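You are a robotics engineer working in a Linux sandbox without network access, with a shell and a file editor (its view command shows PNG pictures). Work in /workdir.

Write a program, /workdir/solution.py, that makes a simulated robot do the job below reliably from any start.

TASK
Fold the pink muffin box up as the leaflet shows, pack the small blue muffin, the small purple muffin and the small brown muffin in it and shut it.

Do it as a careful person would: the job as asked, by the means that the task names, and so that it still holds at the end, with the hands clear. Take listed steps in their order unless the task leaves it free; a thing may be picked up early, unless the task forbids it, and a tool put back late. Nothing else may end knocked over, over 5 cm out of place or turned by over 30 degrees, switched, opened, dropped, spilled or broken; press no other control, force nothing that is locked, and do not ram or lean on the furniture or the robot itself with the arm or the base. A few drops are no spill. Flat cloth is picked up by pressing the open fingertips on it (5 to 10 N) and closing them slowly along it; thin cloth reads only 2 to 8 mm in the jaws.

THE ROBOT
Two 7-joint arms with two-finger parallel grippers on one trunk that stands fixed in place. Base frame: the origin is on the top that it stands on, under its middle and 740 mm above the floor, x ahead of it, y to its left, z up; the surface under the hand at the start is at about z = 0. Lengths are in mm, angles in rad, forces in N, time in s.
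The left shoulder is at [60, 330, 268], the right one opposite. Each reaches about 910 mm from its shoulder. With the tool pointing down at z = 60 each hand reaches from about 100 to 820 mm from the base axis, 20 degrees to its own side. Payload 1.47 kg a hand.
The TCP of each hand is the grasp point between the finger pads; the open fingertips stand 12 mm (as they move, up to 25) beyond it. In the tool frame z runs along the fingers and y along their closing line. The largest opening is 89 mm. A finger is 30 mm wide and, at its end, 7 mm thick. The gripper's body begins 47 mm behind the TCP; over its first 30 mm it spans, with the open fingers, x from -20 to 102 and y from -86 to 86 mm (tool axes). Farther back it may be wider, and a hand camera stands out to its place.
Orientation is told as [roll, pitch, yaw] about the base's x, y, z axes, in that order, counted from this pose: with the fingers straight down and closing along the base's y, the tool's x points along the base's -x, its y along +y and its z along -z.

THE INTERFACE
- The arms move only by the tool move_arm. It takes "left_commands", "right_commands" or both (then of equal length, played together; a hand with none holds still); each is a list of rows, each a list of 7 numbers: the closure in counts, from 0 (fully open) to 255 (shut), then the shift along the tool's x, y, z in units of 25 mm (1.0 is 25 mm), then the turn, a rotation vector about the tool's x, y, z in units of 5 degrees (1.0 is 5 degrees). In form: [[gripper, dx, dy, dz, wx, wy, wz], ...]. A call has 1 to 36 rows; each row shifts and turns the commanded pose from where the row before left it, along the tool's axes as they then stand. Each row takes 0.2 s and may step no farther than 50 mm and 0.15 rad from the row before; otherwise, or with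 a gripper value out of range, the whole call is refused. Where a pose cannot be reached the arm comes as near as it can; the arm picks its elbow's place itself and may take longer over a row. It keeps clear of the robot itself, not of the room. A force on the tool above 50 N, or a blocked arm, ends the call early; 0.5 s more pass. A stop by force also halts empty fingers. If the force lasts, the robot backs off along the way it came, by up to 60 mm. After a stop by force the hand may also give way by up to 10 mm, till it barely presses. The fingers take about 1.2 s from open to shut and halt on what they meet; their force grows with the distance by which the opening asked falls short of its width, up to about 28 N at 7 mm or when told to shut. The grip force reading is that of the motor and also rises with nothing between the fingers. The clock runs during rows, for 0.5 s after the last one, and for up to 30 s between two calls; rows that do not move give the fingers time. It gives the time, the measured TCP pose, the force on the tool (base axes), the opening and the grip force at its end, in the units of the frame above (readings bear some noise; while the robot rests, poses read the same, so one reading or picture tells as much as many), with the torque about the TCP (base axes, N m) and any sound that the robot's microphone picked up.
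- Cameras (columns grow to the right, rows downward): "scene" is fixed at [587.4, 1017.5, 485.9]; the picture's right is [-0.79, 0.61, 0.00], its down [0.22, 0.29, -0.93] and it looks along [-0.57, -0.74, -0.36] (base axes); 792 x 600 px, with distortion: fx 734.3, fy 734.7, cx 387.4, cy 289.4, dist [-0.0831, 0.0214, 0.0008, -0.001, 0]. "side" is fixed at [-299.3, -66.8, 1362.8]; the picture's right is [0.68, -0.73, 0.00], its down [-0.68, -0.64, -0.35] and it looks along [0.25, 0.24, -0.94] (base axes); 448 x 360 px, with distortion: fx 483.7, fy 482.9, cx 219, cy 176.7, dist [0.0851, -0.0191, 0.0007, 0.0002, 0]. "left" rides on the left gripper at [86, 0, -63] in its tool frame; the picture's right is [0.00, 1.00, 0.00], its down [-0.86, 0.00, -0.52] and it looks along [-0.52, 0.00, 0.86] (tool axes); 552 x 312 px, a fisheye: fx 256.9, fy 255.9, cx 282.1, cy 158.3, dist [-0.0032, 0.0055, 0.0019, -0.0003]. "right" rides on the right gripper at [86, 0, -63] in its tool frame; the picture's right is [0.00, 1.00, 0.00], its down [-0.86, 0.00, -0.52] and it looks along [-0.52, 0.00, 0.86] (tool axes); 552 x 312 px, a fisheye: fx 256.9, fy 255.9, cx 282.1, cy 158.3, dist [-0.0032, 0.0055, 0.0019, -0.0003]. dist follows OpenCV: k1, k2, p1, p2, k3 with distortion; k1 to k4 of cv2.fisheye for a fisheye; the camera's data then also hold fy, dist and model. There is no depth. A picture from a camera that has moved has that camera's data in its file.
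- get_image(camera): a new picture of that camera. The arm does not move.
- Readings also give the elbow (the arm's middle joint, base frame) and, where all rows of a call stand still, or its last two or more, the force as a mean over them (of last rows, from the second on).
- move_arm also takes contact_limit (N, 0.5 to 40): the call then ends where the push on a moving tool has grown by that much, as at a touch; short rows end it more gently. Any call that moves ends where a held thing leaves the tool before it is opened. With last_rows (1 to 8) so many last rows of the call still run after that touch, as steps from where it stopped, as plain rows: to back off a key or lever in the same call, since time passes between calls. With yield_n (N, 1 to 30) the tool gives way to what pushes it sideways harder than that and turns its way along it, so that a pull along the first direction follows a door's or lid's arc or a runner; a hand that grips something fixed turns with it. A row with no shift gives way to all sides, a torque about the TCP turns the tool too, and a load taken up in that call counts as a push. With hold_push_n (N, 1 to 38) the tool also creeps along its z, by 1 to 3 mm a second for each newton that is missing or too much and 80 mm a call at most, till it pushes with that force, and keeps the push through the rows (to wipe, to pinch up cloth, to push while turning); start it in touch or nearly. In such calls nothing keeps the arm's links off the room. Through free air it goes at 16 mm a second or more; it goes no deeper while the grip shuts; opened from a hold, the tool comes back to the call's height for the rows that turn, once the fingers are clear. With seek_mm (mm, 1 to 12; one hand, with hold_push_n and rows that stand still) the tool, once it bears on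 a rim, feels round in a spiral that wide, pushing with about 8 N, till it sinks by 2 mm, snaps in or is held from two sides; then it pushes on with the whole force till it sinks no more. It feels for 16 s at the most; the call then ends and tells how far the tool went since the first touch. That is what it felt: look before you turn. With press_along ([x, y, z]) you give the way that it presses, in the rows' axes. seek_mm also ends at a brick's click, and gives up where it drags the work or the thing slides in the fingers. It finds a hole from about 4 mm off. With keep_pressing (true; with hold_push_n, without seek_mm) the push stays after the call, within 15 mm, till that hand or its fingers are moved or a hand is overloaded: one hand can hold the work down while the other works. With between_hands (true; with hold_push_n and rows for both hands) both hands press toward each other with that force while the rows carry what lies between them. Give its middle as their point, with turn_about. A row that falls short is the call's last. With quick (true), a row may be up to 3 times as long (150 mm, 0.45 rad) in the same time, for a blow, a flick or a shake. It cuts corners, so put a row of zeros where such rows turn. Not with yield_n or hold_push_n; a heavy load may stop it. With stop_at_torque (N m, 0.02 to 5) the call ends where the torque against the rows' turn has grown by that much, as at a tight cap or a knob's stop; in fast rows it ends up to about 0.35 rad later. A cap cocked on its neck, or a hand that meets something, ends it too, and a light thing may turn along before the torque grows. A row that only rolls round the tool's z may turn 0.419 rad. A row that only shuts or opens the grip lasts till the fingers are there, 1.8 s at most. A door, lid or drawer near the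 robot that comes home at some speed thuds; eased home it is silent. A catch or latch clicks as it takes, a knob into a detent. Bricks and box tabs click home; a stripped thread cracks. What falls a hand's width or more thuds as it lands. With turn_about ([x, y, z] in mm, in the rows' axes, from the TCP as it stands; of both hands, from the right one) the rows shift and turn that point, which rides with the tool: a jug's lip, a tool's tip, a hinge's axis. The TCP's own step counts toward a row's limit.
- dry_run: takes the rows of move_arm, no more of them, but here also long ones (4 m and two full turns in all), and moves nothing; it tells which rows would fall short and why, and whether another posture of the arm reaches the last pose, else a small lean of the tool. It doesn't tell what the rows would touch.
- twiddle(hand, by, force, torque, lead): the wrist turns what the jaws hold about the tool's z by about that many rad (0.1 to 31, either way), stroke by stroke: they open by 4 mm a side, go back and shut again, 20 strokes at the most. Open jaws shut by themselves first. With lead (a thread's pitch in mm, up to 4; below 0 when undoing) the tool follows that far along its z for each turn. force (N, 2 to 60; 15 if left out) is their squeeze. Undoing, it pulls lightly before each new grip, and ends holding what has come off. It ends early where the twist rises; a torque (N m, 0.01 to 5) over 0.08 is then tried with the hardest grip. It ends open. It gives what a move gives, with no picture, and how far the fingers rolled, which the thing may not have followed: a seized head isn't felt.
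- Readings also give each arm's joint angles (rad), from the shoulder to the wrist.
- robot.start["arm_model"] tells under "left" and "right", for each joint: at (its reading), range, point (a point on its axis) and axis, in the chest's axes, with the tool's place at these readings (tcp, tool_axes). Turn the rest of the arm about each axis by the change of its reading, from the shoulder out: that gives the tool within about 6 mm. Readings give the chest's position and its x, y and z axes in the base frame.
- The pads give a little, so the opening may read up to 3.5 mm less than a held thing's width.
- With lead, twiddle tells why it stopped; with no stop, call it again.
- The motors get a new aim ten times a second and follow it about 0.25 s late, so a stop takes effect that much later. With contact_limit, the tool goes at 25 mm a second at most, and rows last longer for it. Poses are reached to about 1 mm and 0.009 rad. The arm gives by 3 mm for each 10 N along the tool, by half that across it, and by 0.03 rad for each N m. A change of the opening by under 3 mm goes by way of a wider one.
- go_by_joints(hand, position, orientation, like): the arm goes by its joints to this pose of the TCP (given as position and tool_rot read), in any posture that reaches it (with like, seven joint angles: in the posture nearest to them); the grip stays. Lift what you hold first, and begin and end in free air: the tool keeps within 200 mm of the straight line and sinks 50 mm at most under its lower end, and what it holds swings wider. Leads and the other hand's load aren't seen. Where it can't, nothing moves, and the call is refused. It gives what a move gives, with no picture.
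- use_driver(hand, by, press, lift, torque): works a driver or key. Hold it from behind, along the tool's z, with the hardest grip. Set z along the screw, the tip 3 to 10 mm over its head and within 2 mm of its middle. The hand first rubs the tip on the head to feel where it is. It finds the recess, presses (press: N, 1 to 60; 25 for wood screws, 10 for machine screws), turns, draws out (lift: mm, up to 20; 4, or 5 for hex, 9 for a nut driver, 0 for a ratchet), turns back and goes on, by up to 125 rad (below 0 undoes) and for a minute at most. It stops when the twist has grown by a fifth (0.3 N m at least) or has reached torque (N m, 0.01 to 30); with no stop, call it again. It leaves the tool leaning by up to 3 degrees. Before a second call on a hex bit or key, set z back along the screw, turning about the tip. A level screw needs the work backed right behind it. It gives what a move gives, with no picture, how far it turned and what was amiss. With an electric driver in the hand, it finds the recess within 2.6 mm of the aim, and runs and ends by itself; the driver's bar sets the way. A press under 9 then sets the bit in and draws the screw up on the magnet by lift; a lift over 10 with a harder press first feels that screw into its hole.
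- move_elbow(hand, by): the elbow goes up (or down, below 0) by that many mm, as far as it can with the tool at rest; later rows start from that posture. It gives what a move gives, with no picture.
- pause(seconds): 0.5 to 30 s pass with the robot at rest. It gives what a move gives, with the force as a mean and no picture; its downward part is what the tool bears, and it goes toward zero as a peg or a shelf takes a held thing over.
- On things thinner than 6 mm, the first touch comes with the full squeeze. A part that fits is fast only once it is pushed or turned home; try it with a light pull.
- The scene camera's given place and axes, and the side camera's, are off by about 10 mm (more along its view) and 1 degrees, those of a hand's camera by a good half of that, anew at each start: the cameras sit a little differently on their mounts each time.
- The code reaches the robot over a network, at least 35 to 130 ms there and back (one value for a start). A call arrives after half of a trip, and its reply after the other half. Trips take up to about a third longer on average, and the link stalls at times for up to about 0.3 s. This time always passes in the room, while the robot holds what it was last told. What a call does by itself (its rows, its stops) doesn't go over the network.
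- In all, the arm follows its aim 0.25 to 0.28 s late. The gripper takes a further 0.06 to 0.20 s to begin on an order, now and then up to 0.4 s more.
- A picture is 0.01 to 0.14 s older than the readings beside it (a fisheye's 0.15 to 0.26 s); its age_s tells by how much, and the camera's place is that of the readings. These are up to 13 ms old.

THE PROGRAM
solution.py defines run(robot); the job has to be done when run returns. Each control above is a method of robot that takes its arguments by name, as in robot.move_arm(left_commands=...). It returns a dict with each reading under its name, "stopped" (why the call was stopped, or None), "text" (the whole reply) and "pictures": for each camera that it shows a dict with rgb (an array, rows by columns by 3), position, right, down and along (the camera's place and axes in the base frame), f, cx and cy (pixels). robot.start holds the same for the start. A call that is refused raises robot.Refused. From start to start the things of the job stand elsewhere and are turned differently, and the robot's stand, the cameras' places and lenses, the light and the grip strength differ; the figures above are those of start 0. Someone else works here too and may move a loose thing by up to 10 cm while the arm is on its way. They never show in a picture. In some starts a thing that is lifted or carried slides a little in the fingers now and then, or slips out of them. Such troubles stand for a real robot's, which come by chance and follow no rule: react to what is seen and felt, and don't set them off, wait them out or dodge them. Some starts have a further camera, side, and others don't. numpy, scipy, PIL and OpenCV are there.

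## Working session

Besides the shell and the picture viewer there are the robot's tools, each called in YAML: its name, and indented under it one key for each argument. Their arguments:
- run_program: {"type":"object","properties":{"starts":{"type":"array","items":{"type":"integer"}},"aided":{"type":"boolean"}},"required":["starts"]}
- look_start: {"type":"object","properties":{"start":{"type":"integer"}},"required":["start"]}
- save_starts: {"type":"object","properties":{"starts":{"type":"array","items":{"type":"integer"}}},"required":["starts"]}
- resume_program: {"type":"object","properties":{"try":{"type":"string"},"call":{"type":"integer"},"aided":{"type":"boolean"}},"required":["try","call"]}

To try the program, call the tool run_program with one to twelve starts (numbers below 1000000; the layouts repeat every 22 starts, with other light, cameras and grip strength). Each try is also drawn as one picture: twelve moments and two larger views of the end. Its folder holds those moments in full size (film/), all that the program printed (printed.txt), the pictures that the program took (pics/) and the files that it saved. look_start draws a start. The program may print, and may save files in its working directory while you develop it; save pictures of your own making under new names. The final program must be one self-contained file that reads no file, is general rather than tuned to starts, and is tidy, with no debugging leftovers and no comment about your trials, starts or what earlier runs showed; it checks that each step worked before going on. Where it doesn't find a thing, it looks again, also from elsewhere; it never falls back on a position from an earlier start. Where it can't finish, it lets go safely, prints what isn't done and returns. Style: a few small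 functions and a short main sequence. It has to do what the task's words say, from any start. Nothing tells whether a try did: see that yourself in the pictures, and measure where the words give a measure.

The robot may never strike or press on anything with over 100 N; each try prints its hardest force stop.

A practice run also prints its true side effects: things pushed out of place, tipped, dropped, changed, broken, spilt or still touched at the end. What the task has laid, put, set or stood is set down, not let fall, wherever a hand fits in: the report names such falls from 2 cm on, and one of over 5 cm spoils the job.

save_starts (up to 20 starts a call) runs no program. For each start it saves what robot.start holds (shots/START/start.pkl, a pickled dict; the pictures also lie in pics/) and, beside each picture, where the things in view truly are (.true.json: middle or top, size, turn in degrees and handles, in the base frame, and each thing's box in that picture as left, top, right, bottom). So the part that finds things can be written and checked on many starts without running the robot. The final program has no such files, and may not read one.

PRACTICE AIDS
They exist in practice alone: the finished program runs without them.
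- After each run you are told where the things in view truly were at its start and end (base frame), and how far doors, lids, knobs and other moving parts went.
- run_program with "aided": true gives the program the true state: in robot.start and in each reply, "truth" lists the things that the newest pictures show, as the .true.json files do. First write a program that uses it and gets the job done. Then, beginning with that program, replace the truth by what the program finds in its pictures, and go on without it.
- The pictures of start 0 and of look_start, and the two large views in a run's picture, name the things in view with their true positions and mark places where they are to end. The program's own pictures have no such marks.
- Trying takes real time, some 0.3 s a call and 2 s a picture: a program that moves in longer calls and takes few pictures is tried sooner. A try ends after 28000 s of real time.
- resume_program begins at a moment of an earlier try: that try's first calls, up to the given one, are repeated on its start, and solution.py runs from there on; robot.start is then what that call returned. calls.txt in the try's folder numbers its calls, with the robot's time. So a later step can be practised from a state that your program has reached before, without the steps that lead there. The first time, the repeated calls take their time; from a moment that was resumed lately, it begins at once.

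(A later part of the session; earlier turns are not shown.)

```bash
cd /workdir; ls; wc -l sol/*.py dev/*.py; cat dev/mk; cat sol/a_motion.py
```

```text
__pycache__
dev
pics
runs
shots
sol
solution.py
start0
v
  225 sol/a_motion.py
  266 sol/c_fold.py
   34 dev/clear.py
   13 dev/e1.py
   30 dev/e10.py
   31 dev/e11.py
   33 dev/e12.py
   25 dev/e13.py
   18 dev/e14.py
   27 dev/e15.py
   25 dev/e16.py
   32 dev/e17.py
   21 dev/e18.py
   13 dev/e19.py
   22 dev/e2.py
   31 dev/e20.py
   20 dev/e21.py
   62 dev/e22.py
   24 dev/e3.py
   25 dev/e4.py
   27 dev/e5.py
   15 dev/e6.py
    8 dev/e7.py
   24 dev/e8.py
   39 dev/e9.py
   55 dev/f1.py
   17 dev/f2.py
   58 dev/fake.py
  133 dev/hook.py
  166 dev/lib0.py
  106 dev/lib1.py
   60 dev/pre.py
 1685 total
#!/bin/bash
cd /workdir; cat sol/*.py dev/hook.py dev/pre.py dev/$1.py > solution.py; python3 -m py_compile solution.py
"""Folds the pink muffin box, packs the three muffins in it and shuts it.

Lengths are in mm, angles in degrees, forces in N.
A hand's pose is an array: x, y, z of the TCP, yaw, lean toward x, lean toward y, opening.
The box's frame lies in the middle of its floor; v runs to the front wall and u across.
"""
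import re

import cv2
import numpy as np
from scipy.optimize import least_squares
from scipy.spatial.transform import Rotation

UP = np.array([0.0, 0.0, 1.0])
TOOL_DOWN = np.diag([-1.0, 1.0, -1.0])
WIDEST = 88.9
SHOULDERS = {"left": np.array([60, 330, 268]), "right": np.array([60, -330, 268])}


class Trouble(Exception):
    """A step did not work."""


# ---------------------------------------------------------------- geometry

def unit(angle):
    return np.array([np.cos(np.radians(angle)), np.sin(np.radians(angle))])


def normal(vector):
    return vector / np.linalg.norm(vector)


def turned(*vector):
    return Rotation.from_rotvec(vector, degrees=True).as_matrix()


def tool_axes(pose):
    return turned(-pose[5], pose[4], 0) @ turned(0, 0, pose[3]) @ TOOL_DOWN


def tip_reach(opening):
    """How far the fingertips stand beyond the TCP."""
    return np.sqrt(55 ** 2 - (opening / 2 - 9) ** 2) - 29.7


def fingertips(pose):
    return pose[:3] + tool_axes(pose)[:, 2] * tip_reach(pose[6])


def shifted(pose, by, opening=None):
    return np.r_[pose[:3] + by, pose[3:6], pose[6] if opening is None else opening]


def read_pose(reply, name, yaw_near):
    axes = Rotation.from_euler("xyz", reply[name + "_tool_rot"]).as_matrix()
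    slant = np.hypot(*axes[:2, 2])
    lean = axes[:2, 2] * np.degrees(np.arctan2(slant, axes[2, 2])) / max(slant, 1e-9)
    spin = turned(lean[1], -lean[0], 0) @ axes
    yaw = np.degrees(np.arctan2(spin[1, 0], spin[0, 0]))
    yaw += 360 * round((yaw_near - yaw) / 360)
    return np.r_[reply[name + "_position"], yaw, lean, np.clip(reply[name + "_grip_width"], 0, WIDEST)]


class Frame:
    """A place on the table. The yaws of hands count from hand_yaw."""

    def __init__(self, x, y, yaw=0.0, hand_yaw=None):
        self.origin, self.yaw, self.axes = np.array([x, y, 0.0]), yaw, turned(0, 0, yaw)
        self.hand_yaw = yaw if hand_yaw is None else hand_yaw

    def way(self, u, v, z=0):
        return self.axes @ np.array([u, v, z], float)

    def point(self, u, v, z=0):
        return self.origin + self.way(u, v, z)

    def local(self, point):
        return self.axes.T @ (point - self.origin)

    def part(self, u, v, turn=0):
        return Frame(*self.point(u, v)[:2], self.yaw + turn, self.hand_yaw)

    def pose(self, u, v, z, yaw, lean=(0, 0), opening=0, edge=0):
        """The pose with the fingertips at (u, v, z); edge picks a point along their closing line, toward +u."""
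        pose = np.r_[0, 0, 0, self.hand_yaw + yaw, self.way(*lean)[:2], opening]
        axes = tool_axes(pose)
        across = edge * np.sign(axes[:, 1] @ self.axes[:, 0])
        pose[:3] = self.point(u, v, z) - axes @ [0, across, tip_reach(opening)]
        return pose


BASE = Frame(0, 0)


# ------------------------------------------------------------------ motion

def trace(start, goals, step, turn):
    path = []
    for goal in goals:
        change = goal - start
        count = np.ceil(max(np.linalg.norm(change[:3]) / step, np.linalg.norm(change[3:6]) / turn, 1))
        path += [start + change * (i + 1) / count for i in range(int(count))]
        start = goal
    return path


def rows_along(start, path):
    rows = []
    for pose in path:
        back = tool_axes(start).T
        spin = Rotation.from_matrix(back @ tool_axes(pose)).as_rotvec(degrees=True)
        closure = np.clip(255 * (1 - pose[6] / WIDEST), 0, 255)
        rows.append(np.r_[closure, back @ (pose[:3] - start[:3]) / 25, spin / 5].tolist())
        start = pose
    return rows


class Hand:
    """One arm. aim is the pose that it is told to hold, pose the one that it reads."""

    def __init__(self, robot, name):
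        self.robot, self.name = robot, name
        x, y, _ = robot.start[name + "_position"] - SHOULDERS[name]
        roll = 180 + np.degrees(robot.start[name + "_joint angles"][6])
        self.read(robot.start, np.degrees(np.arctan2(y, x)) + (roll if name == "left" else -roll))
        self.aim, self.unsure = self.pose, True

    def read(self, reply, yaw_near):
        self.reply = reply
        self.pose = read_pose(reply, self.name, yaw_near)
        self.force = np.array(reply.get(self.name + "_mean force", reply[self.name + "_wrist_force"]))

    def give(self, force):
        """How far the TCP yields to a force; each joint is a spring (N mm per rad)."""
        tcp, shoulder, elbow = self.pose[:3], SHOULDERS[self.name], np.array(self.reply[self.name + "_elbow"])
        level = normal(np.cross(UP, tcp - shoulder))
        wrist = tcp + np.cross(level, 76 * tool_axes(self.pose)[:, 2]) - 247 * tool_axes(self.pose)[:, 2]
        joints = ((shoulder, UP, 1.5e6), (shoulder, level, 1.5e6), (shoulder, elbow - shoulder, 1e6),
                  (elbow, level, 1e6), (wrist, wrist - elbow, 1e6), (wrist, level, 0.8e6))
        levers = np.array([np.cross(normal(axis), tcp - point) / np.sqrt(spring) for point, axis, spring in joints])
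        return levers.T @ levers @ force + 0.04 * force

    def play(self, path, options):
        """Run one call and keep track of the aim. Returns the number of rows that ran."""
        reply = self.robot.move_arm(**{self.name + "_commands": rows_along(self.aim, path)}, **options)
        row = re.search(r"row (\d+)", reply["stopped"] or "")
        count = min(int(row.group(1)), len(path)) if row else len(path)
        self.aim = path[count - 1].copy()
        self.read(reply, self.aim[3])
        if reply["stopped"] or "hold_push_n" in options:
            self.aim[:3] = self.pose[:3] - self.give(self.force)
            if reply["stopped"]:
                self.aim[3:6] = self.pose[3:6]
            self.unsure = True
        elif np.linalg.norm(self.force) < 2:
            self.aim[:6] += (self.pose - self.aim)[:6] * (0.9 if self.unsure else 0.5)
            self.unsure = False
        return count

    def move(self, *goals, step=45, turn=8, rest=0, **options):
        """Go through the poses. Returns whether a contact_limit ended the move."""
        path = trace(self.aim, goals, step, turn) + [goals[-1]] * rest
        while path:
            path = path[self.play(path[:36], options):]
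            stopped = self.reply["stopped"] or ""
            if "as much as was asked" in stopped:
                return True
            if stopped and "left the tool" not in stopped:
                raise Trouble(f"the {self.name} hand was {stopped}")
            if "out of reach" in self.reply["text"] and np.linalg.norm((self.pose - self.aim)[:3]) > 8:
                raise Trouble(f"the {self.name} hand cannot reach its place")
            if stopped:
                path = trace(self.aim, path or goals[-1:], step, turn)
        return False

    def fly(self, *goals):
        """Go fast through free air."""
        self.move(*goals, step=75, turn=15, rest=1, quick=True)

    def swing_to(self, goal):
        """Go round the arm's own base, at a distance from it."""
        base = SHOULDERS[self.name][:2]
        ends = [pose[:2] - base for pose in (self.aim, goal)]
        radii, bearings = np.linalg.norm(ends, axis=1), [np.degrees(np.arctan2(y, x)) for x, y in ends]
        count = int(abs(bearings[1] - bearings[0]) / 12) + 1
        path = np.linspace(self.aim, goal, count + 1)
        for pose, radius, bearing in zip(path, np.linspace(*radii, count + 1), np.linspace(*bearings, count + 1)):
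            pose[:2] = base + radius * unit(bearing)
        self.move(*path[1:], step=48, turn=8)

    def feel(self, *goals, limit=3, step=2.5):
        return self.move(*goals, step=step, contact_limit=limit)

    def press(self, way, force, **options):
        """From a touch, lean on the work with this force. Returns whether it bears it."""
        self.move(shifted(self.aim, self.give(force * way + self.force) + 0.5 * way), step=3, rest=1)
        if options:
            self.push(way, force, **options)
        return -self.force @ way > 0.3 * force

    def push(self, way, force, *goals, step=40, rest=3, **options):
        along = tool_axes(self.aim).T @ normal(way)
        self.move(*(goals or [self.aim]), step=step, rest=rest, hold_push_n=force,
                  press_along=along.tolist(), **options)

    def rise(self, height=100):
        """Lift the fingertips straight up to this height."""
        gain = max(height - fingertips(self.pose)[2], 10)
        self.move(shifted(self.aim, 10 * UP), shifted(self.aim, gain * UP), step=25)

    def touch_down(self, frame, u, v, yaw, lean=(0, 0), opening=0, z=3):
        """Come down on a face that lies at this height."""
        low = z + 14 * np.sin(np.radians(np.hypot(*lean)))
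        self.move(*[frame.pose(u, v, height, yaw, lean, opening) for height in (100, low + 4)])
        if not self.feel(frame.pose(u, v, low - 6, yaw, lean, opening), step=1.2):
            raise Trouble(f"the {self.name} hand found nothing to rest on")

    def hold_down(self, frame, u, v, yaw, force, **place):
        """Press the work on the table until this hand moves again."""
        self.touch_down(frame, u, v, yaw, **place)
        if not self.press(-UP, force, keep_pressing=True):
            raise Trouble(f"the {self.name} hand does not bear on the box")
```

```bash
cd /workdir; cat sol/c_fold.py
```

```text
# ----------------------------------------------------------------- folding
# A crease is a Frame on the fold line whose u points out along the flat panel.

def lift_panel(hand, crease, length, yaw):
    """Push on a flat panel's edge with the fingers' narrow side, so that friction carries it up.

    The first pass only gives the edge some height; the second has a safe hold and stays on it.
    Returns the crease where it was felt.
    """
    def at(u, z, lean=0):
        return crease.pose(u + 15, 0, z, yaw, (lean, 0))

    def arc(angle):
        out, up = unit(angle)
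        return crease.way(out, 0, up) * (length - 1)

    def swing(first, last, force, slope):
        touched = hand.feel(shifted(hand.aim, crease.way(-22, 0)), limit=3.5, step=1.2)
        if not touched or not hand.press(crease.way(-1, 0), force):
            return None
        error = crease.local(fingertips(hand.pose))[0] - 15 - length * unit(first)[0]
        angles = np.linspace(first, last, int((last - first) / 3) + 1)[1:]
        hand.push(-arc(slope), force, *[shifted(hand.aim, arc(a) - arc(first)) for a in angles], rest=1)
        return crease.part(error, 0) if np.linalg.norm(hand.force) > 0.3 * force else None

    def come_back():
        height = fingertips(hand.pose)[2] + 3
        hand.move(at(length + 10, height), at(length + 10, 8), at(length + 9, 3.5), step=14, rest=1)

    hand.move(at(length + 9, 95), at(length + 9, 10), at(length + 9, 4))
    for _ in range(4):
        hand.move(at(length + 8, 1), rest=1)
        hand.move(at(length + 7, 0.5), rest=1)
        felt = swing(1, 42, 13, 12)
        come_back()
        if felt:
            crease = swing(15, 50, 8, 0)
            break
    if not felt or not crease:
        raise Trouble("a panel did not come up with the finger")
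    hand.move(at(0.25 * length, 0.7 * length, 10), step=5)
    return crease


def fold_panel(hand, crease, length, yaw, turn, top, force=0):
    """Raise a panel and bend it far over, for it springs back by half. At the end it pushes back with force."""
    def at(angle):
        out, up = unit(angle)
        lean = np.interp(angle, (45, 110), (10, 22))
        radius = length - np.interp(angle, (100, 140), (13, 9))
        above = 1.5 + 12 * max(0, -unit(angle + lean)[1])
        pose = crease.pose(radius * out + above * up, 0, 1.5 + radius * up - above * out, turn, (lean, 0), edge=-6)
        return shifted(pose, -hand.give(UP * np.interp(angle, (135, 155), (0, force))))

    crease = lift_panel(hand, crease, length, yaw)
    clear = crease.pose(length + 20, 0, 0.75 * length, yaw, (5, 0))
    hand.move(clear, step=15)
    hand.fly(crease.pose(length + 16, 0, 0.6 * length, turn, (5, 0)))
    hand.move(crease.pose(length + 6, 0, 0.3 * length, turn, (10, 0), edge=-6),
              *[at(a) for a in np.linspace(45, top, 17)], step=9, rest=3)
    if hand.force[2] < 1.5:
        raise Trouble("a panel is not under the finger")
    away = shifted(at(70), crease.way(22, 0))
    hand.move(*[at(a) for a in np.arange(top - 12, 69, -14)], away, step=16)
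    hand.move(crease.pose(length - 5, 0, 110, turn))


def fold_far_panel(left, right, box, u, v, length, top, force=0):
    right.fly(box.pose(-5, v - 25, 110, 0, (-22, 0)))
    right.hold_down(box, -5, v - 25, 0, 25, lean=(-22, 0))
    left.fly(box.pose(u + length + 24, v + 60, 150, 0))
    fold_panel(left, box.part(u, v + 25), length, 0, 90, top, force)
    right.rise()


def fold_near_panel(left, right, box, u, v, length, top, force=0):
    left.fly(box.pose(20, v + 25, 130, 180, (22, 0)))
    left.hold_down(box, 5, v + 25, 180, 25, lean=(22, 0))
    right.fly(box.pose(-u - length - 10, v - 80, 110, -120), box.pose(-u - length - 24, v - 25, 100, -180))
    fold_panel(right, box.part(-u, v - 25, 180), length, -180, -90, top, force)
    left.rise()


def fold_ear(hand, box, side, end, yaw, lean=0):
    """Sweep an ear round with one finger, then pinch it against its side wall."""
    def at(angle, room=0):
        along, across = unit(angle)
        offset = 1.5 + room + 6.5 * abs(along) + 15 * abs(across)
        pad = 83 - 35 * across + offset * along
        opening = max(np.interp(angle, (20, 70, 100, 170), (70, 100, 100, 78)) - pad, 0)
        tilt = np.interp(angle, (-40, 70), (lean, 0))
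        v = 78 + 35 * along + offset * across
        return box.pose(side * (pad + opening / 2), end * v, 12, yaw, (tilt, 0), opening)

    hand.move(shifted(at(-45, 7), 85 * UP), at(-45, 7))
    hand.move(*[at(a) for a in np.linspace(-40, 170, 22)], step=10, rest=4)
    if hand.pose[6] < 7:
        raise Trouble("an ear is not between the fingers")
    free = box.pose(side * 50, end * 42, 12, yaw, opening=76)
    hand.move(free, step=3, rest=2)
    hand.move(shifted(free, 85 * UP))


def fold_back_ears(left, right, box):
    left.fly(box.pose(0, 160, 110, 90))
    left.hold_down(box, 0, 160, 90, 15)
    right.fly(box.pose(0, -110, 110, -90))
    fold_ear(right, box, -1, -1, -90, lean=12)
    fold_ear(right, box, 1, -1, -90)
    left.rise()


def fold_front_ears(left, right, box):
    right.fly(box.pose(30, -150, 110, -270))
    right.hold_down(box, 30, -150, -270, 15)
    left.fly(box.pose(100, 110, 110, 90))
    fold_ear(left, box, 1, 1, 90)
    fold_ear(left, box, -1, 1, 90)
    right.rise()


def roll_inner_wall(hand, crease, yaw):
    """Curl the inner wall over the ears with one finger while the other backs the front wall."""
    def curl(angle):
        top = np.interp(angle, (50, 180), (15, 90))
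        radius, lean = np.interp(angle, (50, 170), (27, 36)), np.interp(angle, (90, 160), (25, 0))
        up, inward = unit(angle)
        u = -6.5 * unit(top)[1] - radius * inward + 1.5 * up
        z = 53 + 6.5 * unit(top)[0] + radius * up + 1.5 * inward
        opening = (np.interp(angle, (80, 110), (9, 1.5)) - u) / unit(lean)[0]
        return crease.pose(u, 0, z, yaw, (lean, 0), opening, edge=-opening / 2)

    hand.fly(crease.pose(-20, 0, 77, yaw, (25, 0), edge=-3))
    hand.move(curl(55), step=2, rest=2)
    hand.move(*map(curl, (70, 85, 100)), step=4, rest=2)
    hand.move(*map(curl, (115, 130)), step=3, turn=3, rest=2)
    hand.move(*map(curl, (145, 160, 172)), step=2, turn=3, rest=2)
    hand.move(crease.pose(-3.2, 0, 15, yaw, opening=9), step=1, rest=2)
    hand.move(crease.pose(-3.2, 0, 15, yaw, opening=4), rest=3)
    hand.move(crease.pose(-3.2, 0, 6, yaw, opening=4), step=2, rest=2)
    if hand.pose[6] > 14:
        raise Trouble("the inner wall did not go down")


def fold_front(left, right, box):
    right.fly(box.pose(10, -50, 110, -270, (0, -14)))
    right.hold_down(box, 0, -40, -270, 28, lean=(0, -14))
    left.fly(box.pose(0, 211, 110, 90))
    crease = lift_panel(left, box.part(0, 138, 90), 51, 90).part(-56.5, 0)
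    angles = np.linspace(32, 104, 13)
    left.move(*[crease.pose(78 * unit(a)[0] + 14, 0, 78 * unit(a)[1] - np.interp(a, (32, 70), (2, 5)), 90,
                            (np.interp(a, (32, 70), (10, 25)), 0)) for a in angles], step=9)
    roll_inner_wall(left, crease, 180)
    left.move(shifted(left.aim, 0, opening=30), rest=3)
    left.rise()
    right.rise()


def carry(hand, box, goal):
    """Slide the box to goal by its far wall."""
    hand.fly(box.pose(76.5, 0, 110, 90, opening=60))
    hand.move(box.pose(76.5, 0, 22, 90, opening=60))
    hand.move(box.pose(76.5, 0, 22, 90), step=3, rest=5)
    if not 0.5 < hand.pose[6] < 14:
        raise Trouble("no wall of the box is between the fingers")
    hand.move(goal.pose(76.5, 0, 22, 90), step=14, turn=2, rest=2)
    hand.move(shifted(hand.aim, 0, opening=50), rest=3)
    hand.rise()


def fold_flap(left, right, box):
    left.fly(box.pose(0, -190, 120, 270, (0, 20)))
    left.hold_down(box, 0, -200, 270, 25, lean=(0, 20))
    right.fly(box.pose(0, -357, 110, -270))
    fold_panel(right, box.part(0, -287, -90), 46, -270, -180, 174)
    left.rise()


# ----------------------------------------------------------------- the lid

def behind_lid(box, angle):
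    """The right hand's pose on the lid's outside: up to 90 degrees the back wall rises, then the lid bends."""
    back, up = unit(angle)
    height, radius = (1.5, np.interp(angle, (4, 25), (218, 185))) if angle < 90 else (52.5, 134)
    lean = np.interp(angle, (30, 80, 170), (22, 10, 15))
    above = 1.5 + 12 * max(0, -unit(angle + lean)[1])
    hinge = box.part(0, -82, -90)
    return hinge.pose(radius * back + above * up, 0, height + radius * up - above * back, -180, (lean, 0), edge=-6)


def sweep_lid(right, box, first, last):
    angles = np.linspace(first, last, int(abs(last - first) / 5) + 2)
    right.move(*[behind_lid(box, a) for a in angles], step=18, rest=1)


def raise_back_wall(left, right, box):
    """Lift the lid by its flap, then get behind it and stand the back wall up."""
    def at(angle, opening=0, away=0):
        back, up = unit(angle)
        height = 14 + away
        return box.pose(0, -82 - 204 * back + height * up, 1.5 + 204 * up + height * back, -180, (0, angle), opening)

    left.fly(box.pose(0, 30, 120, 270, (0, 20)))
    left.hold_down(box, 0, 25, 270, 15, lean=(0, 20))
    right.fly(at(0, 40, 80))
    right.move(at(0, 40))
    right.move(at(0), rest=4)
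    if not 0.5 < right.pose[6] < 8:
        raise Trouble("the lid's flap is not between the fingers")
    right.move(*map(at, range(4, 41, 4)), rest=1)
    right.move(at(40, 36), rest=3)
    right.move(box.pose(0, -290, 165, -180), shifted(behind_lid(box, 4), box.way(0, -15, 100)), behind_lid(box, 4))
    sweep_lid(right, box, 4, 112)
    sweep_lid(right, box, 112, 40)
    right.move(shifted(right.aim, box.way(0, -40, 0)))
    left.rise()


def shut_lid(left, right, box):
    """The right hand brings the lid over; the left one stops the box from sliding, then tucks the flap in."""
    def before(v, z):
        return box.part(0, 0, 90).pose(v, 0, z, 180, (30, 0), edge=-6)

    left.fly(before(95, 110))
    left.move(before(90, 50), before(85, 44), step=20)
    right.fly(shifted(behind_lid(box, 35), box.way(0, -40, 0)))
    sweep_lid(right, box, 35, 140)
    sweep_lid(right, box, 140, 160)
    left.move(before(88, 50), before(88, 66), before(67, 66), step=4, rest=1)
    sweep_lid(right, box, 160, 167)
    left.move(before(95, 68), step=6)
    right.feel(*[behind_lid(box, a) for a in (172, 176, 181.5)], limit=12, step=3)
    right.move(right.aim, rest=2)
    right.move(behind_lid(box, 174), step=2, rest=1)
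    right.rise(150)
    left.rise(150)


# ------------------------------------------------------------- the muffins

def over_muffin(place, z, opening):
    """Near its own base the left hand leans outward, so that the arm need not fold up."""
    x, y = place[:2] - SHOULDERS["left"][:2]
    bearing = np.degrees(np.arctan2(y, x))
    lean = np.degrees(np.arcsin(np.clip((225 - np.hypot(x, y)) / 270, 0, 0.5)))
    yaw = bearing + 180 if lean > 5 else max(bearing + 180, 160)
    return BASE.pose(*place[:2], z, yaw, lean * unit(yaw - 180), opening)


def pick_muffin(left, place):
    left.move(over_muffin(place, 60, 82), over_muffin(place, 16, 82), step=20)
    left.move(over_muffin(place, 16, 46), rest=4)
    if not 47 < left.pose[6] < 60:
        raise Trouble("no muffin is between the fingers")
    left.move(shifted(left.aim, 85 * UP), step=20)


def set_muffin(left, box, u, v, yaw):
    lean = np.hypot(*left.aim[4:6]) * unit(yaw - 180)
    left.swing_to(box.pose(u, v, 105, yaw, lean, 46))
    left.move(box.pose(u, v, 22, yaw, lean, 46), step=15)
    left.feel(box.pose(u, v, 11, yaw, lean, 46), limit=2.5, step=1.5)
    left.move(shifted(left.aim, 0, opening=61), rest=3)
    left.rise(110)
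```

```bash
cd /workdir; cat dev/pre.py dev/f1.py dev/hook.py
```

```text
def view_pose(hand, box, v=-60):
    x, y, _ = box.point(0, v)
    if hand.name == 'left': return BASE.pose(x + 85, y, 215, 180)
    return BASE.pose(max(x + 45, 235), y, 205, 0, (30, 0))
def see(hand, box, v=-60, tag=''):
    hand.fly(view_pose(hand, box, v))
    hand.robot.picture(hand.name, tag); return true_box(hand.robot)
def push_leaflet(left, right, robot):
    left.rise(290); right.rise(290)
    left.swing_to(BASE.pose(330, 420, 290, 180)); robot.picture('left', 'overview')
    y0 = right.aim[1]
    right.move(BASE.pose(300, y0, 290, 0)); robot.picture('right', 'leaflet')
    right.move(BASE.pose(280, y0, 290, 0, (25, 0))); robot.picture('right', 'first')
    t = robot.T['box leaflet']; x, y = t['centre'][:2]
    leaflet = Frame(x, y, t['yaw'] + 90)
    if y < 0: right.fly(BASE.pose(400, -435, 290, -45)); left.fly(BASE.pose(320, 100, 290, 0))
    hand = right if y > 0 else left
    hand.move(BASE.pose(x - 140, y, 290, 0, opening=80), BASE.pose(x - 140, y, 20, 0, opening=80))
    hand.move(BASE.pose(497, y, 20, 0, opening=80), step=18)
    hand.move(BASE.pose(400, y, 110, 0, opening=80))
    if y < 0: right.move(BASE.pose(400, -435, 130, -45))
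    return leaflet
def slide_blank(left, right, robot, goal):
    box = true_box(robot)
    hand = right if box.origin[1] > -20 else left
    for k in range(8):
        box = see(hand, box, tag='drag')
        way = goal.origin - box.origin
        if np.linalg.norm(way) < 25: break
        along = box.axes.T @ normal(way)
        u, v, _ = -35 * along
        u = max(u, (165 - box.point(0, v)[0]) / box.axes[0, 0])
        stroke = min(1.15 * np.linalg.norm(way), (112 - u) / 0.35, 230)
        yaw = (np.degrees(np.arctan2(along[1], along[0])) + 90) % 180 - 90
        yaw += 180 * (hand is left and yaw < 30) - 180 * (hand is right and yaw > 30)
        hand.touch_down(box, u, v, yaw, opening=70)
        start = hand.pose[:2]
        end = start + normal(way)[:2] * stroke
        for _ in range(5):
            hand.move(shifted(hand.aim, -2.2 * UP))
            if not hand.feel(np.r_[end, hand.aim[2:]], limit=14, step=5):
                break
        box = Frame(*(box.origin[:2] + 0.85 * (hand.pose[:2] - start)), box.yaw)
        hand.move(shifted(hand.aim, 20 * UP), step=10)
    return box
def restore(left, right, robot, box, leaflet, pushed):
    front = min(leaflet.point(-96, v)[0] for v in (-210, 210))
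    left.fly(box.pose(103, 0, 110, 0, opening=70))
    left.move(box.pose(103, 0, 22, 0, opening=70))
    left.move(BASE.pose(front - 2, box.origin[1], 22, 0, opening=70), step=14, turn=2)
    left.move(shifted(left.aim, [10, 0, 0]), shifted(left.aim, [10, 0, 90]))
    see(left, true_box(robot), 0, 'pushed')
    hand = left if leaflet.origin[1] > 0 else right
    if hand is right: left.fly(BASE.pose(330, 330, 300, 180))
    hook = lambda f, u, z: f.pose(u, 0, z, 0, (-30, 0), 70)
    hand.fly(BASE.pose(480, pushed.origin[1], 300, 0, opening=70)); robot.picture(hand.name, 'leaflet2')
    hand.move(hook(pushed, 96, 290), hook(pushed, 102, 243), step=30)
    hand.move(hook(leaflet, 97, 243), step=14, turn=2)
    hand.move(hook(leaflet, 110, 245), hook(leaflet, 110, 300))
def main(robot):
    left, right = Hand(robot, 'left'), Hand(robot, 'right')
    A = robot.T['box leaflet']['centre'][1] > 0
    work = Frame(335, -10 if A else -135)
    second, third = (Frame(335, 170), Frame(335, 170)) if A else (Frame(335, -20), Frame(380, -20))
    def park():
        right.fly(BASE.pose(400, work.origin[1] - 300, 120, np.clip(right.aim[3], -200, -45)))
    def look(box, v, tag):
        if right.aim[0] < 330: right.fly(BASE.pose(340, right.aim[1] - 50, 120, right.aim[3]))
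        park(); return see(left, box, v, tag)
    leaflet = push_leaflet(left, right, robot)
    pushed = Frame(599, leaflet.origin[1])
    if os.environ.get('FAKE'): robot.r.box = list(work.origin[:2])
    box = slide_blank(left, right, robot, work)
    if A: right.fly(BASE.pose(400, -150, 130, -20))
    box = look(box, -60, 'flat')
    left.fly(box.pose(0, 130, 215, 270)); robot.picture('left', 'cal')
    left.fly(box.pose(-10, -90, 215, 90)); robot.picture('left', 'cal')
    left.fly(box.pose(150, 60, 190, 60))
    fold_far_panel(left, right, box, 76.5, -3, 51, 160, 22)
    carry(left, look(box, -40, 'far side'), work)
    fold_near_panel(left, right, work, 76.5, 20, 51, 160, 22)
    box = look(work, -20, 'near side')
    fold_back_ears(left, right, box)
    fold_front_ears(left, right, box)
    box = look(box, 0, 'ears')
    fold_front(left, right, box)
    box = look(box, 0, 'front')
    robot.picture('scene', 'front')
    if robot.angle('front wall') < 80: log('NOT LOCKED')
    carry(left, box, second)
    if os.environ.get('FAKE'): robot.r.box = list(second.origin[:2])
    box = look(second, -120, 'carried')
    fold_far_panel(left, right, box, 72, -225, 43.5, 174)
    box = look(box, -120, 'far wing')
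    carry(left, box, third)
    if os.environ.get('FAKE'): robot.r.box = list(third.origin[:2])
    fold_near_panel(left, right, third, 72, -195, 43.5, 174)
    box = look(third, -120, 'near wing')
    fold_flap(left, right, box)
    box = look(box, -120, 'flap')
    raise_back_wall(left, right, box)
    park(); box = see(left, box, 40, 'back wall')
    muffins = sorted((np.array(t['centre']) for n, t in robot.T.items() if n.startswith('small')), key=lambda p: np.hypot(p[0] - 60, p[1] - 330))
    for place, spot in zip(muffins, ((32, 22, 180), (-32, 22, 180), (0, -33, 90))):
        left.swing_to(over_muffin(place, 120, 82)); robot.picture('left', 'muffin')
        place = min((np.array(t['centre']) for n, t in robot.T.items() if n.startswith('small')), key=lambda p: np.linalg.norm(p - place))
        pick_muffin(left, place)
        set_muffin(left, true_box(robot), *spot)
    box = see(left, box, 40, 'packed')
    shut_lid(left, right, box)
    robot.picture('scene', 'shut')
    box = look(box, 0, 'shut')
    restore(left, right, robot, box, leaflet, pushed)
    robot.picture('scene', 'end')

# ================= dev instrumentation =================
import pickle, sys, os
np.set_printoptions(precision=1, suppress=True, linewidth=200)
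Rot = Rotation; tipz = tip_reach; HANDS = ('left', 'right')
LOG = open('log.txt', 'w'); REC = open('rec.pkl', 'wb'); PICS = open('pics.pkl', 'wb')
def log(*a): print(*a, file=LOG, flush=True)
SHORT = {'back wall':'BW','front wall':'FW','inner wall':'IW','wall top':'WT','left back ear':'LBE','left front ear':'LFE','left side':'LS','right back ear':'RBE','right front ear':'RFE','right side':'RS','lid':'LID','lid flap':'FL','left lid wing':'LW','right lid wing':'RW'}
def truth(r): return {t['name'].replace('pink muffin box', 'B').strip(): t for t in r.get('truth', [])}
def rpy2R(r): return Rot.from_euler('xyz', r).as_matrix() @ TOOL_DOWN
def R2rpy(R): return Rot.from_matrix(R @ TOOL_DOWN).as_euler('xyz')
class Spy:
    Refused = None
    def __init__(s, robot):
        s.r = robot; s.start = s.last = robot.start; s.n = 0; s.Refused = robot.Refused; s.seen = {}; s.T = truth(s.last); s.check = True
        m = robot.start.get('arm_model') or pickle.load(open('/workdir/shots/0/start.pkl', 'rb'))['arm_model']
        s.arms = {h: Arm(h, m[h]) for h in HANDS}
    def state(s, r):
        T = truth(r); s.T.update(T); b = T.get('B'); S = {}
        if b: S['B'] = '(%.0f,%.0f y%.1f%s)' % (*b['centre'][:2], b['yaw'] % 360 - 180, ' t%.0f' % b['tilt'] if b['tilt'] > 1 else '')
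        for n, t in sorted(T.items()):
            if 'now' in t: S[SHORT.get(n[2:], n)] = '%.0f' % (t['now'] if abs(t['now']) > 1.5 else 0); s.seen.setdefault(SHORT.get(n[2:], n), '0')
            elif 'small' in n: S[n.split()[1][:2]] = '(%.0f,%.0f,%.0f%s)' % (*t['centre'], ' t%.0f' % t['tilt'] if t['tilt'] > 4 else '')
            elif 'leaflet' in n: S['leaf'] = '(%.0f,%.0f y%.0f%s)' % (*t['centre'][:2], t['yaw'], ' t%.0f' % t['tilt'] if t['tilt'] > 1 else '')
        out = ' '.join(k + v for k, v in S.items() if s.seen.get(k) != v); s.seen.update(S); return out
    def tag(s):
        f = sys._getframe(2)
        while f and (f.f_code.co_name in ('play', 'move', 'feel', 'push', 'press', 'move_arm', 'get_image', 'done', 'move_both', 'picture', 'fly')): f = f.f_back
        return f.f_code.co_name
    def done(s, r, what):
        s.n += 1; s.last = r if 'left_position' in r else s.last
        pickle.dump((s.n, {k: v for k, v in r.items() if k != 'pictures'}), REC); REC.flush()
        st = (r.get('stopped') or '').replace('the force on the tool changed by as much as was asked', 'TOUCH').replace('stopped in ', '').split('; the comm')[0].replace(' (right hand)', '').replace(' (left hand)', '').replace('the held thing left the tool', 'LEFT')
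        extra = ' '.join(l for l in r.get('text', '').split('\n') if 'sound' in l or 'short by' in l or 'hear' in l or 'leant' in l or 'click' in l or 'thud' in l)
        log(' '.join(('#%d %s %s %s | %s %s' % (s.n, s.tag(), what, st, s.state(r), extra)).split()))
        return r
    def move_arm(s, **kw):
        P = {}
        for h in HANDS:
            if kw.get(h + '_commands'):
                p, R = np.array(s.last[h + '_position']), rpy2R(s.last[h + '_tool_rot']); P[h] = []
                for r in kw[h + '_commands']:
                    p = p + R @ (np.array(r[1:4]) * 25); R = R @ Rot.from_rotvec(np.radians(r[4:]) * 5).as_matrix(); P[h].append((p, R, WIDEST * (1 - r[0] / 255)))
        if s.check:
            g = path_gap(s, P)
            if g[0] < 20: log('  GAP %.0f' % g[0], g[1], g[2], 'row', g[3])
        r = s.r.move_arm(**kw); what = ''
        for h in P:
            q = read_pose(r, h, 0); F = np.array(r.get(h + '_mean force', r[h + '_wrist_force']))
            what += '%s%s w%.0f%s ' % (h[0].upper(), fingertips(q).round(1), q[6], ' F%s' % F.round().astype(int) if np.linalg.norm(F) > 1.7 else '')
        return s.done(r, what)
    def get_image(s, camera): return s.done(s.r.get_image(camera=camera), 'pic ' + camera)
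    def picture(s, camera, tag):
        r = s.get_image(camera); p = dict(r['pictures'].get(camera, {}))
        if p:
            p['rgb'] = cv2.imencode('.png', np.ascontiguousarray(p['rgb']))[1]
            pickle.dump(dict(n=s.n, camera=camera, tag=tag, pic=p, T=dict(s.T), read={k: v for k, v in s.last.items() if k not in ('pictures', 'truth', 'arm_model')}), PICS); PICS.flush()
        return r
    def angle(s, name): return s.T.get('B ' + name, {}).get('now', 90)
    def pause(s, seconds): return s.done(s.r.pause(seconds=seconds), 'pause')
def true_box(robot):
    b = robot.T['B']; return Frame(*b['centre'][:2], b['yaw'] % 360 - 180)
def run(robot):
    spy = Spy(robot)
    try: main(spy)
    except Trouble as e:
        log('TROUBLE', e); spy.picture('scene', 'trouble')
    log('END', spy.last.get('clock'))
def rodr(a, t):
    K = np.array([[0, -a[2], a[1]], [a[2], 0, -a[0]], [-a[1], a[0], 0]]); return np.eye(3) + np.sin(t) * K + (1 - np.cos(t)) * K @ K
class Arm:
    def __init__(s, h, m):
        CH = np.array([0, 0, 267.8]); s.h = h
        s.at = np.array(m['at']); s.rng = np.array(m['range']); s.pt = np.array(m['point']) + CH
        s.ax = np.array(m['axis']); s.ax /= np.linalg.norm(s.ax, axis=1)[:, None]
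        s.tcp = np.array(m['tcp']) + CH; s.R = Rot.from_matrix(np.array(m['tool_axes']).T).as_matrix()
    def fk(s, q):
        R = np.eye(3); t = np.zeros(3); P = []; A = []
        for i in range(7):
            P.append(R @ s.pt[i] + t); A.append(R @ s.ax[i])
            Q = rodr(s.ax[i], q[i] - s.at[i]); t = R @ (s.pt[i] - Q @ s.pt[i]) + t; R = R @ Q
        return R @ s.tcp + t, R @ s.R, np.array(P), np.array(A)
    def ik(s, q, p, R, it=60, q0=None, k=0.0):
        q = np.array(q, float)
        for _ in range(it):
            pp, RR, P, A = s.fk(q)
            e = np.r_[(p - pp) / 300, Rot.from_matrix(R @ RR.T).as_rotvec()]
            J = np.vstack([np.cross(A, pp - P).T / 300, A.T])
            Ji = J.T @ np.linalg.inv(J @ J.T + 1e-5 * np.eye(6))
            d = Ji @ e
            if q0 is not None: d = d + k * (np.eye(7) - Ji @ J) @ (q0 - q)
            n = np.abs(d).max(); q += d * min(1, 0.15 / max(n, 1e-9))
            if n < 1e-4: break
        return q
    def posture(s, p, R):
        d = p - 150 * R[:, 2] - s.pt[0]; az = np.arctan2(d[1], d[0]); yaw = np.arctan2(-R[1, 0], -R[0, 0])
        sg = s.ax[0][2] > 0
        q7 = (np.pi + (az - yaw) * (1 if sg else -1) + np.pi) % (2 * np.pi) - np.pi
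        q0 = np.array([az if sg else -az, 0, 0, 2.3, 0, 0.8, q7])
        return s.ik(q0, p, R, q0=q0, k=0.3)
from scipy.spatial.distance import cdist
def _box(x0,x1,y0,y1,z0,z1,s=16):
    g=[np.linspace(a,b,max(2,int(np.ceil((b-a)/s))+1)) for a,b in ((x0,x1),(y0,y1),(z0,z1))]
    P=np.stack(np.meshgrid(*g,indexing='ij'),-1); m=np.zeros(P.shape[:3],bool)
    m[[0,-1]]=True; m[:,[0,-1]]=True; m[:,:,[0,-1]]=True
    return P[m]
_FIX=np.vstack([_box(-26,26,-51,51,-95,-47),_box(-35,35,-46,46,-150,-95),_box(-50,-30,-18,18,-115,-70),_box(73,110,-14,14,-104,-67),_box(35,75,-5,5,-125,-100),_box(-10,10,38,52,-175,-157)])
def cloud(p,R,w,P=None):
    "spheres (x,y,z,r) of a hand and, with the joints' points P, of its arm"
    F=[]; w=max(w,0)
    for s in (1,-1):
        F+=[_box(-15,15,w/2,w/2+7,tipz(w)-12,tipz(w))*[1,s,1],_box(-15,15,w/2,w/2+15,tipz(w)-50,tipz(w)-12)*[1,s,1],_box(-10,10,40,52+34*(w/89)**0.6,-95,-55)*[1,s,1]]
    H=np.vstack([_FIX]+F); S=[np.c_[H@R.T+p,np.zeros(len(H))]]
    S.append(np.array([[*(p+R[:,2]*z),40] for z in (-165,-190,-215,-245)]))
    if P is not None:
        for a,c,r in ((P[5],p-R[:,2]*247,50),(P[3],P[5],58),(P[1],P[2],62),(P[1]*[1,1,0],P[1],55)):
            S.append(np.array([[*(a+(c-a)*t),r] for t in np.linspace(0,1,8)]))
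    return np.vstack(S)
def gap(A,B):
    D=cdist(A[:,:3],B[:,:3])-A[:,3:]-B[:,3]
    i,j=np.unravel_index(D.argmin(),D.shape); return D[i,j],A[i],B[j]
def path_gap(b,poses):
    q={h:np.array(b.last[h+'_joint angles']) for h in HANDS}; best=(1e9,); n=max(map(len,poses.values())); C={}
    for i in sorted({*range(0,n,2),n-1}):
        for h in HANDS:
            if h in poses:
                p,R,w=poses[h][i]; q[h]=b.arms[h].ik(q[h],p,R,it=12)
            elif h in C: continue
            else: p,R,w=np.array(b.last[h+'_position']),rpy2R(b.last[h+'_tool_rot']),b.last[h+'_grip_width']
            C[h]=cloud(p,R,w,b.arms[h].fk(q[h])[2])
        g=gap(C['left'],C['right'])
        if g[0]<best[0]: best=(*g,i)
    return best
```

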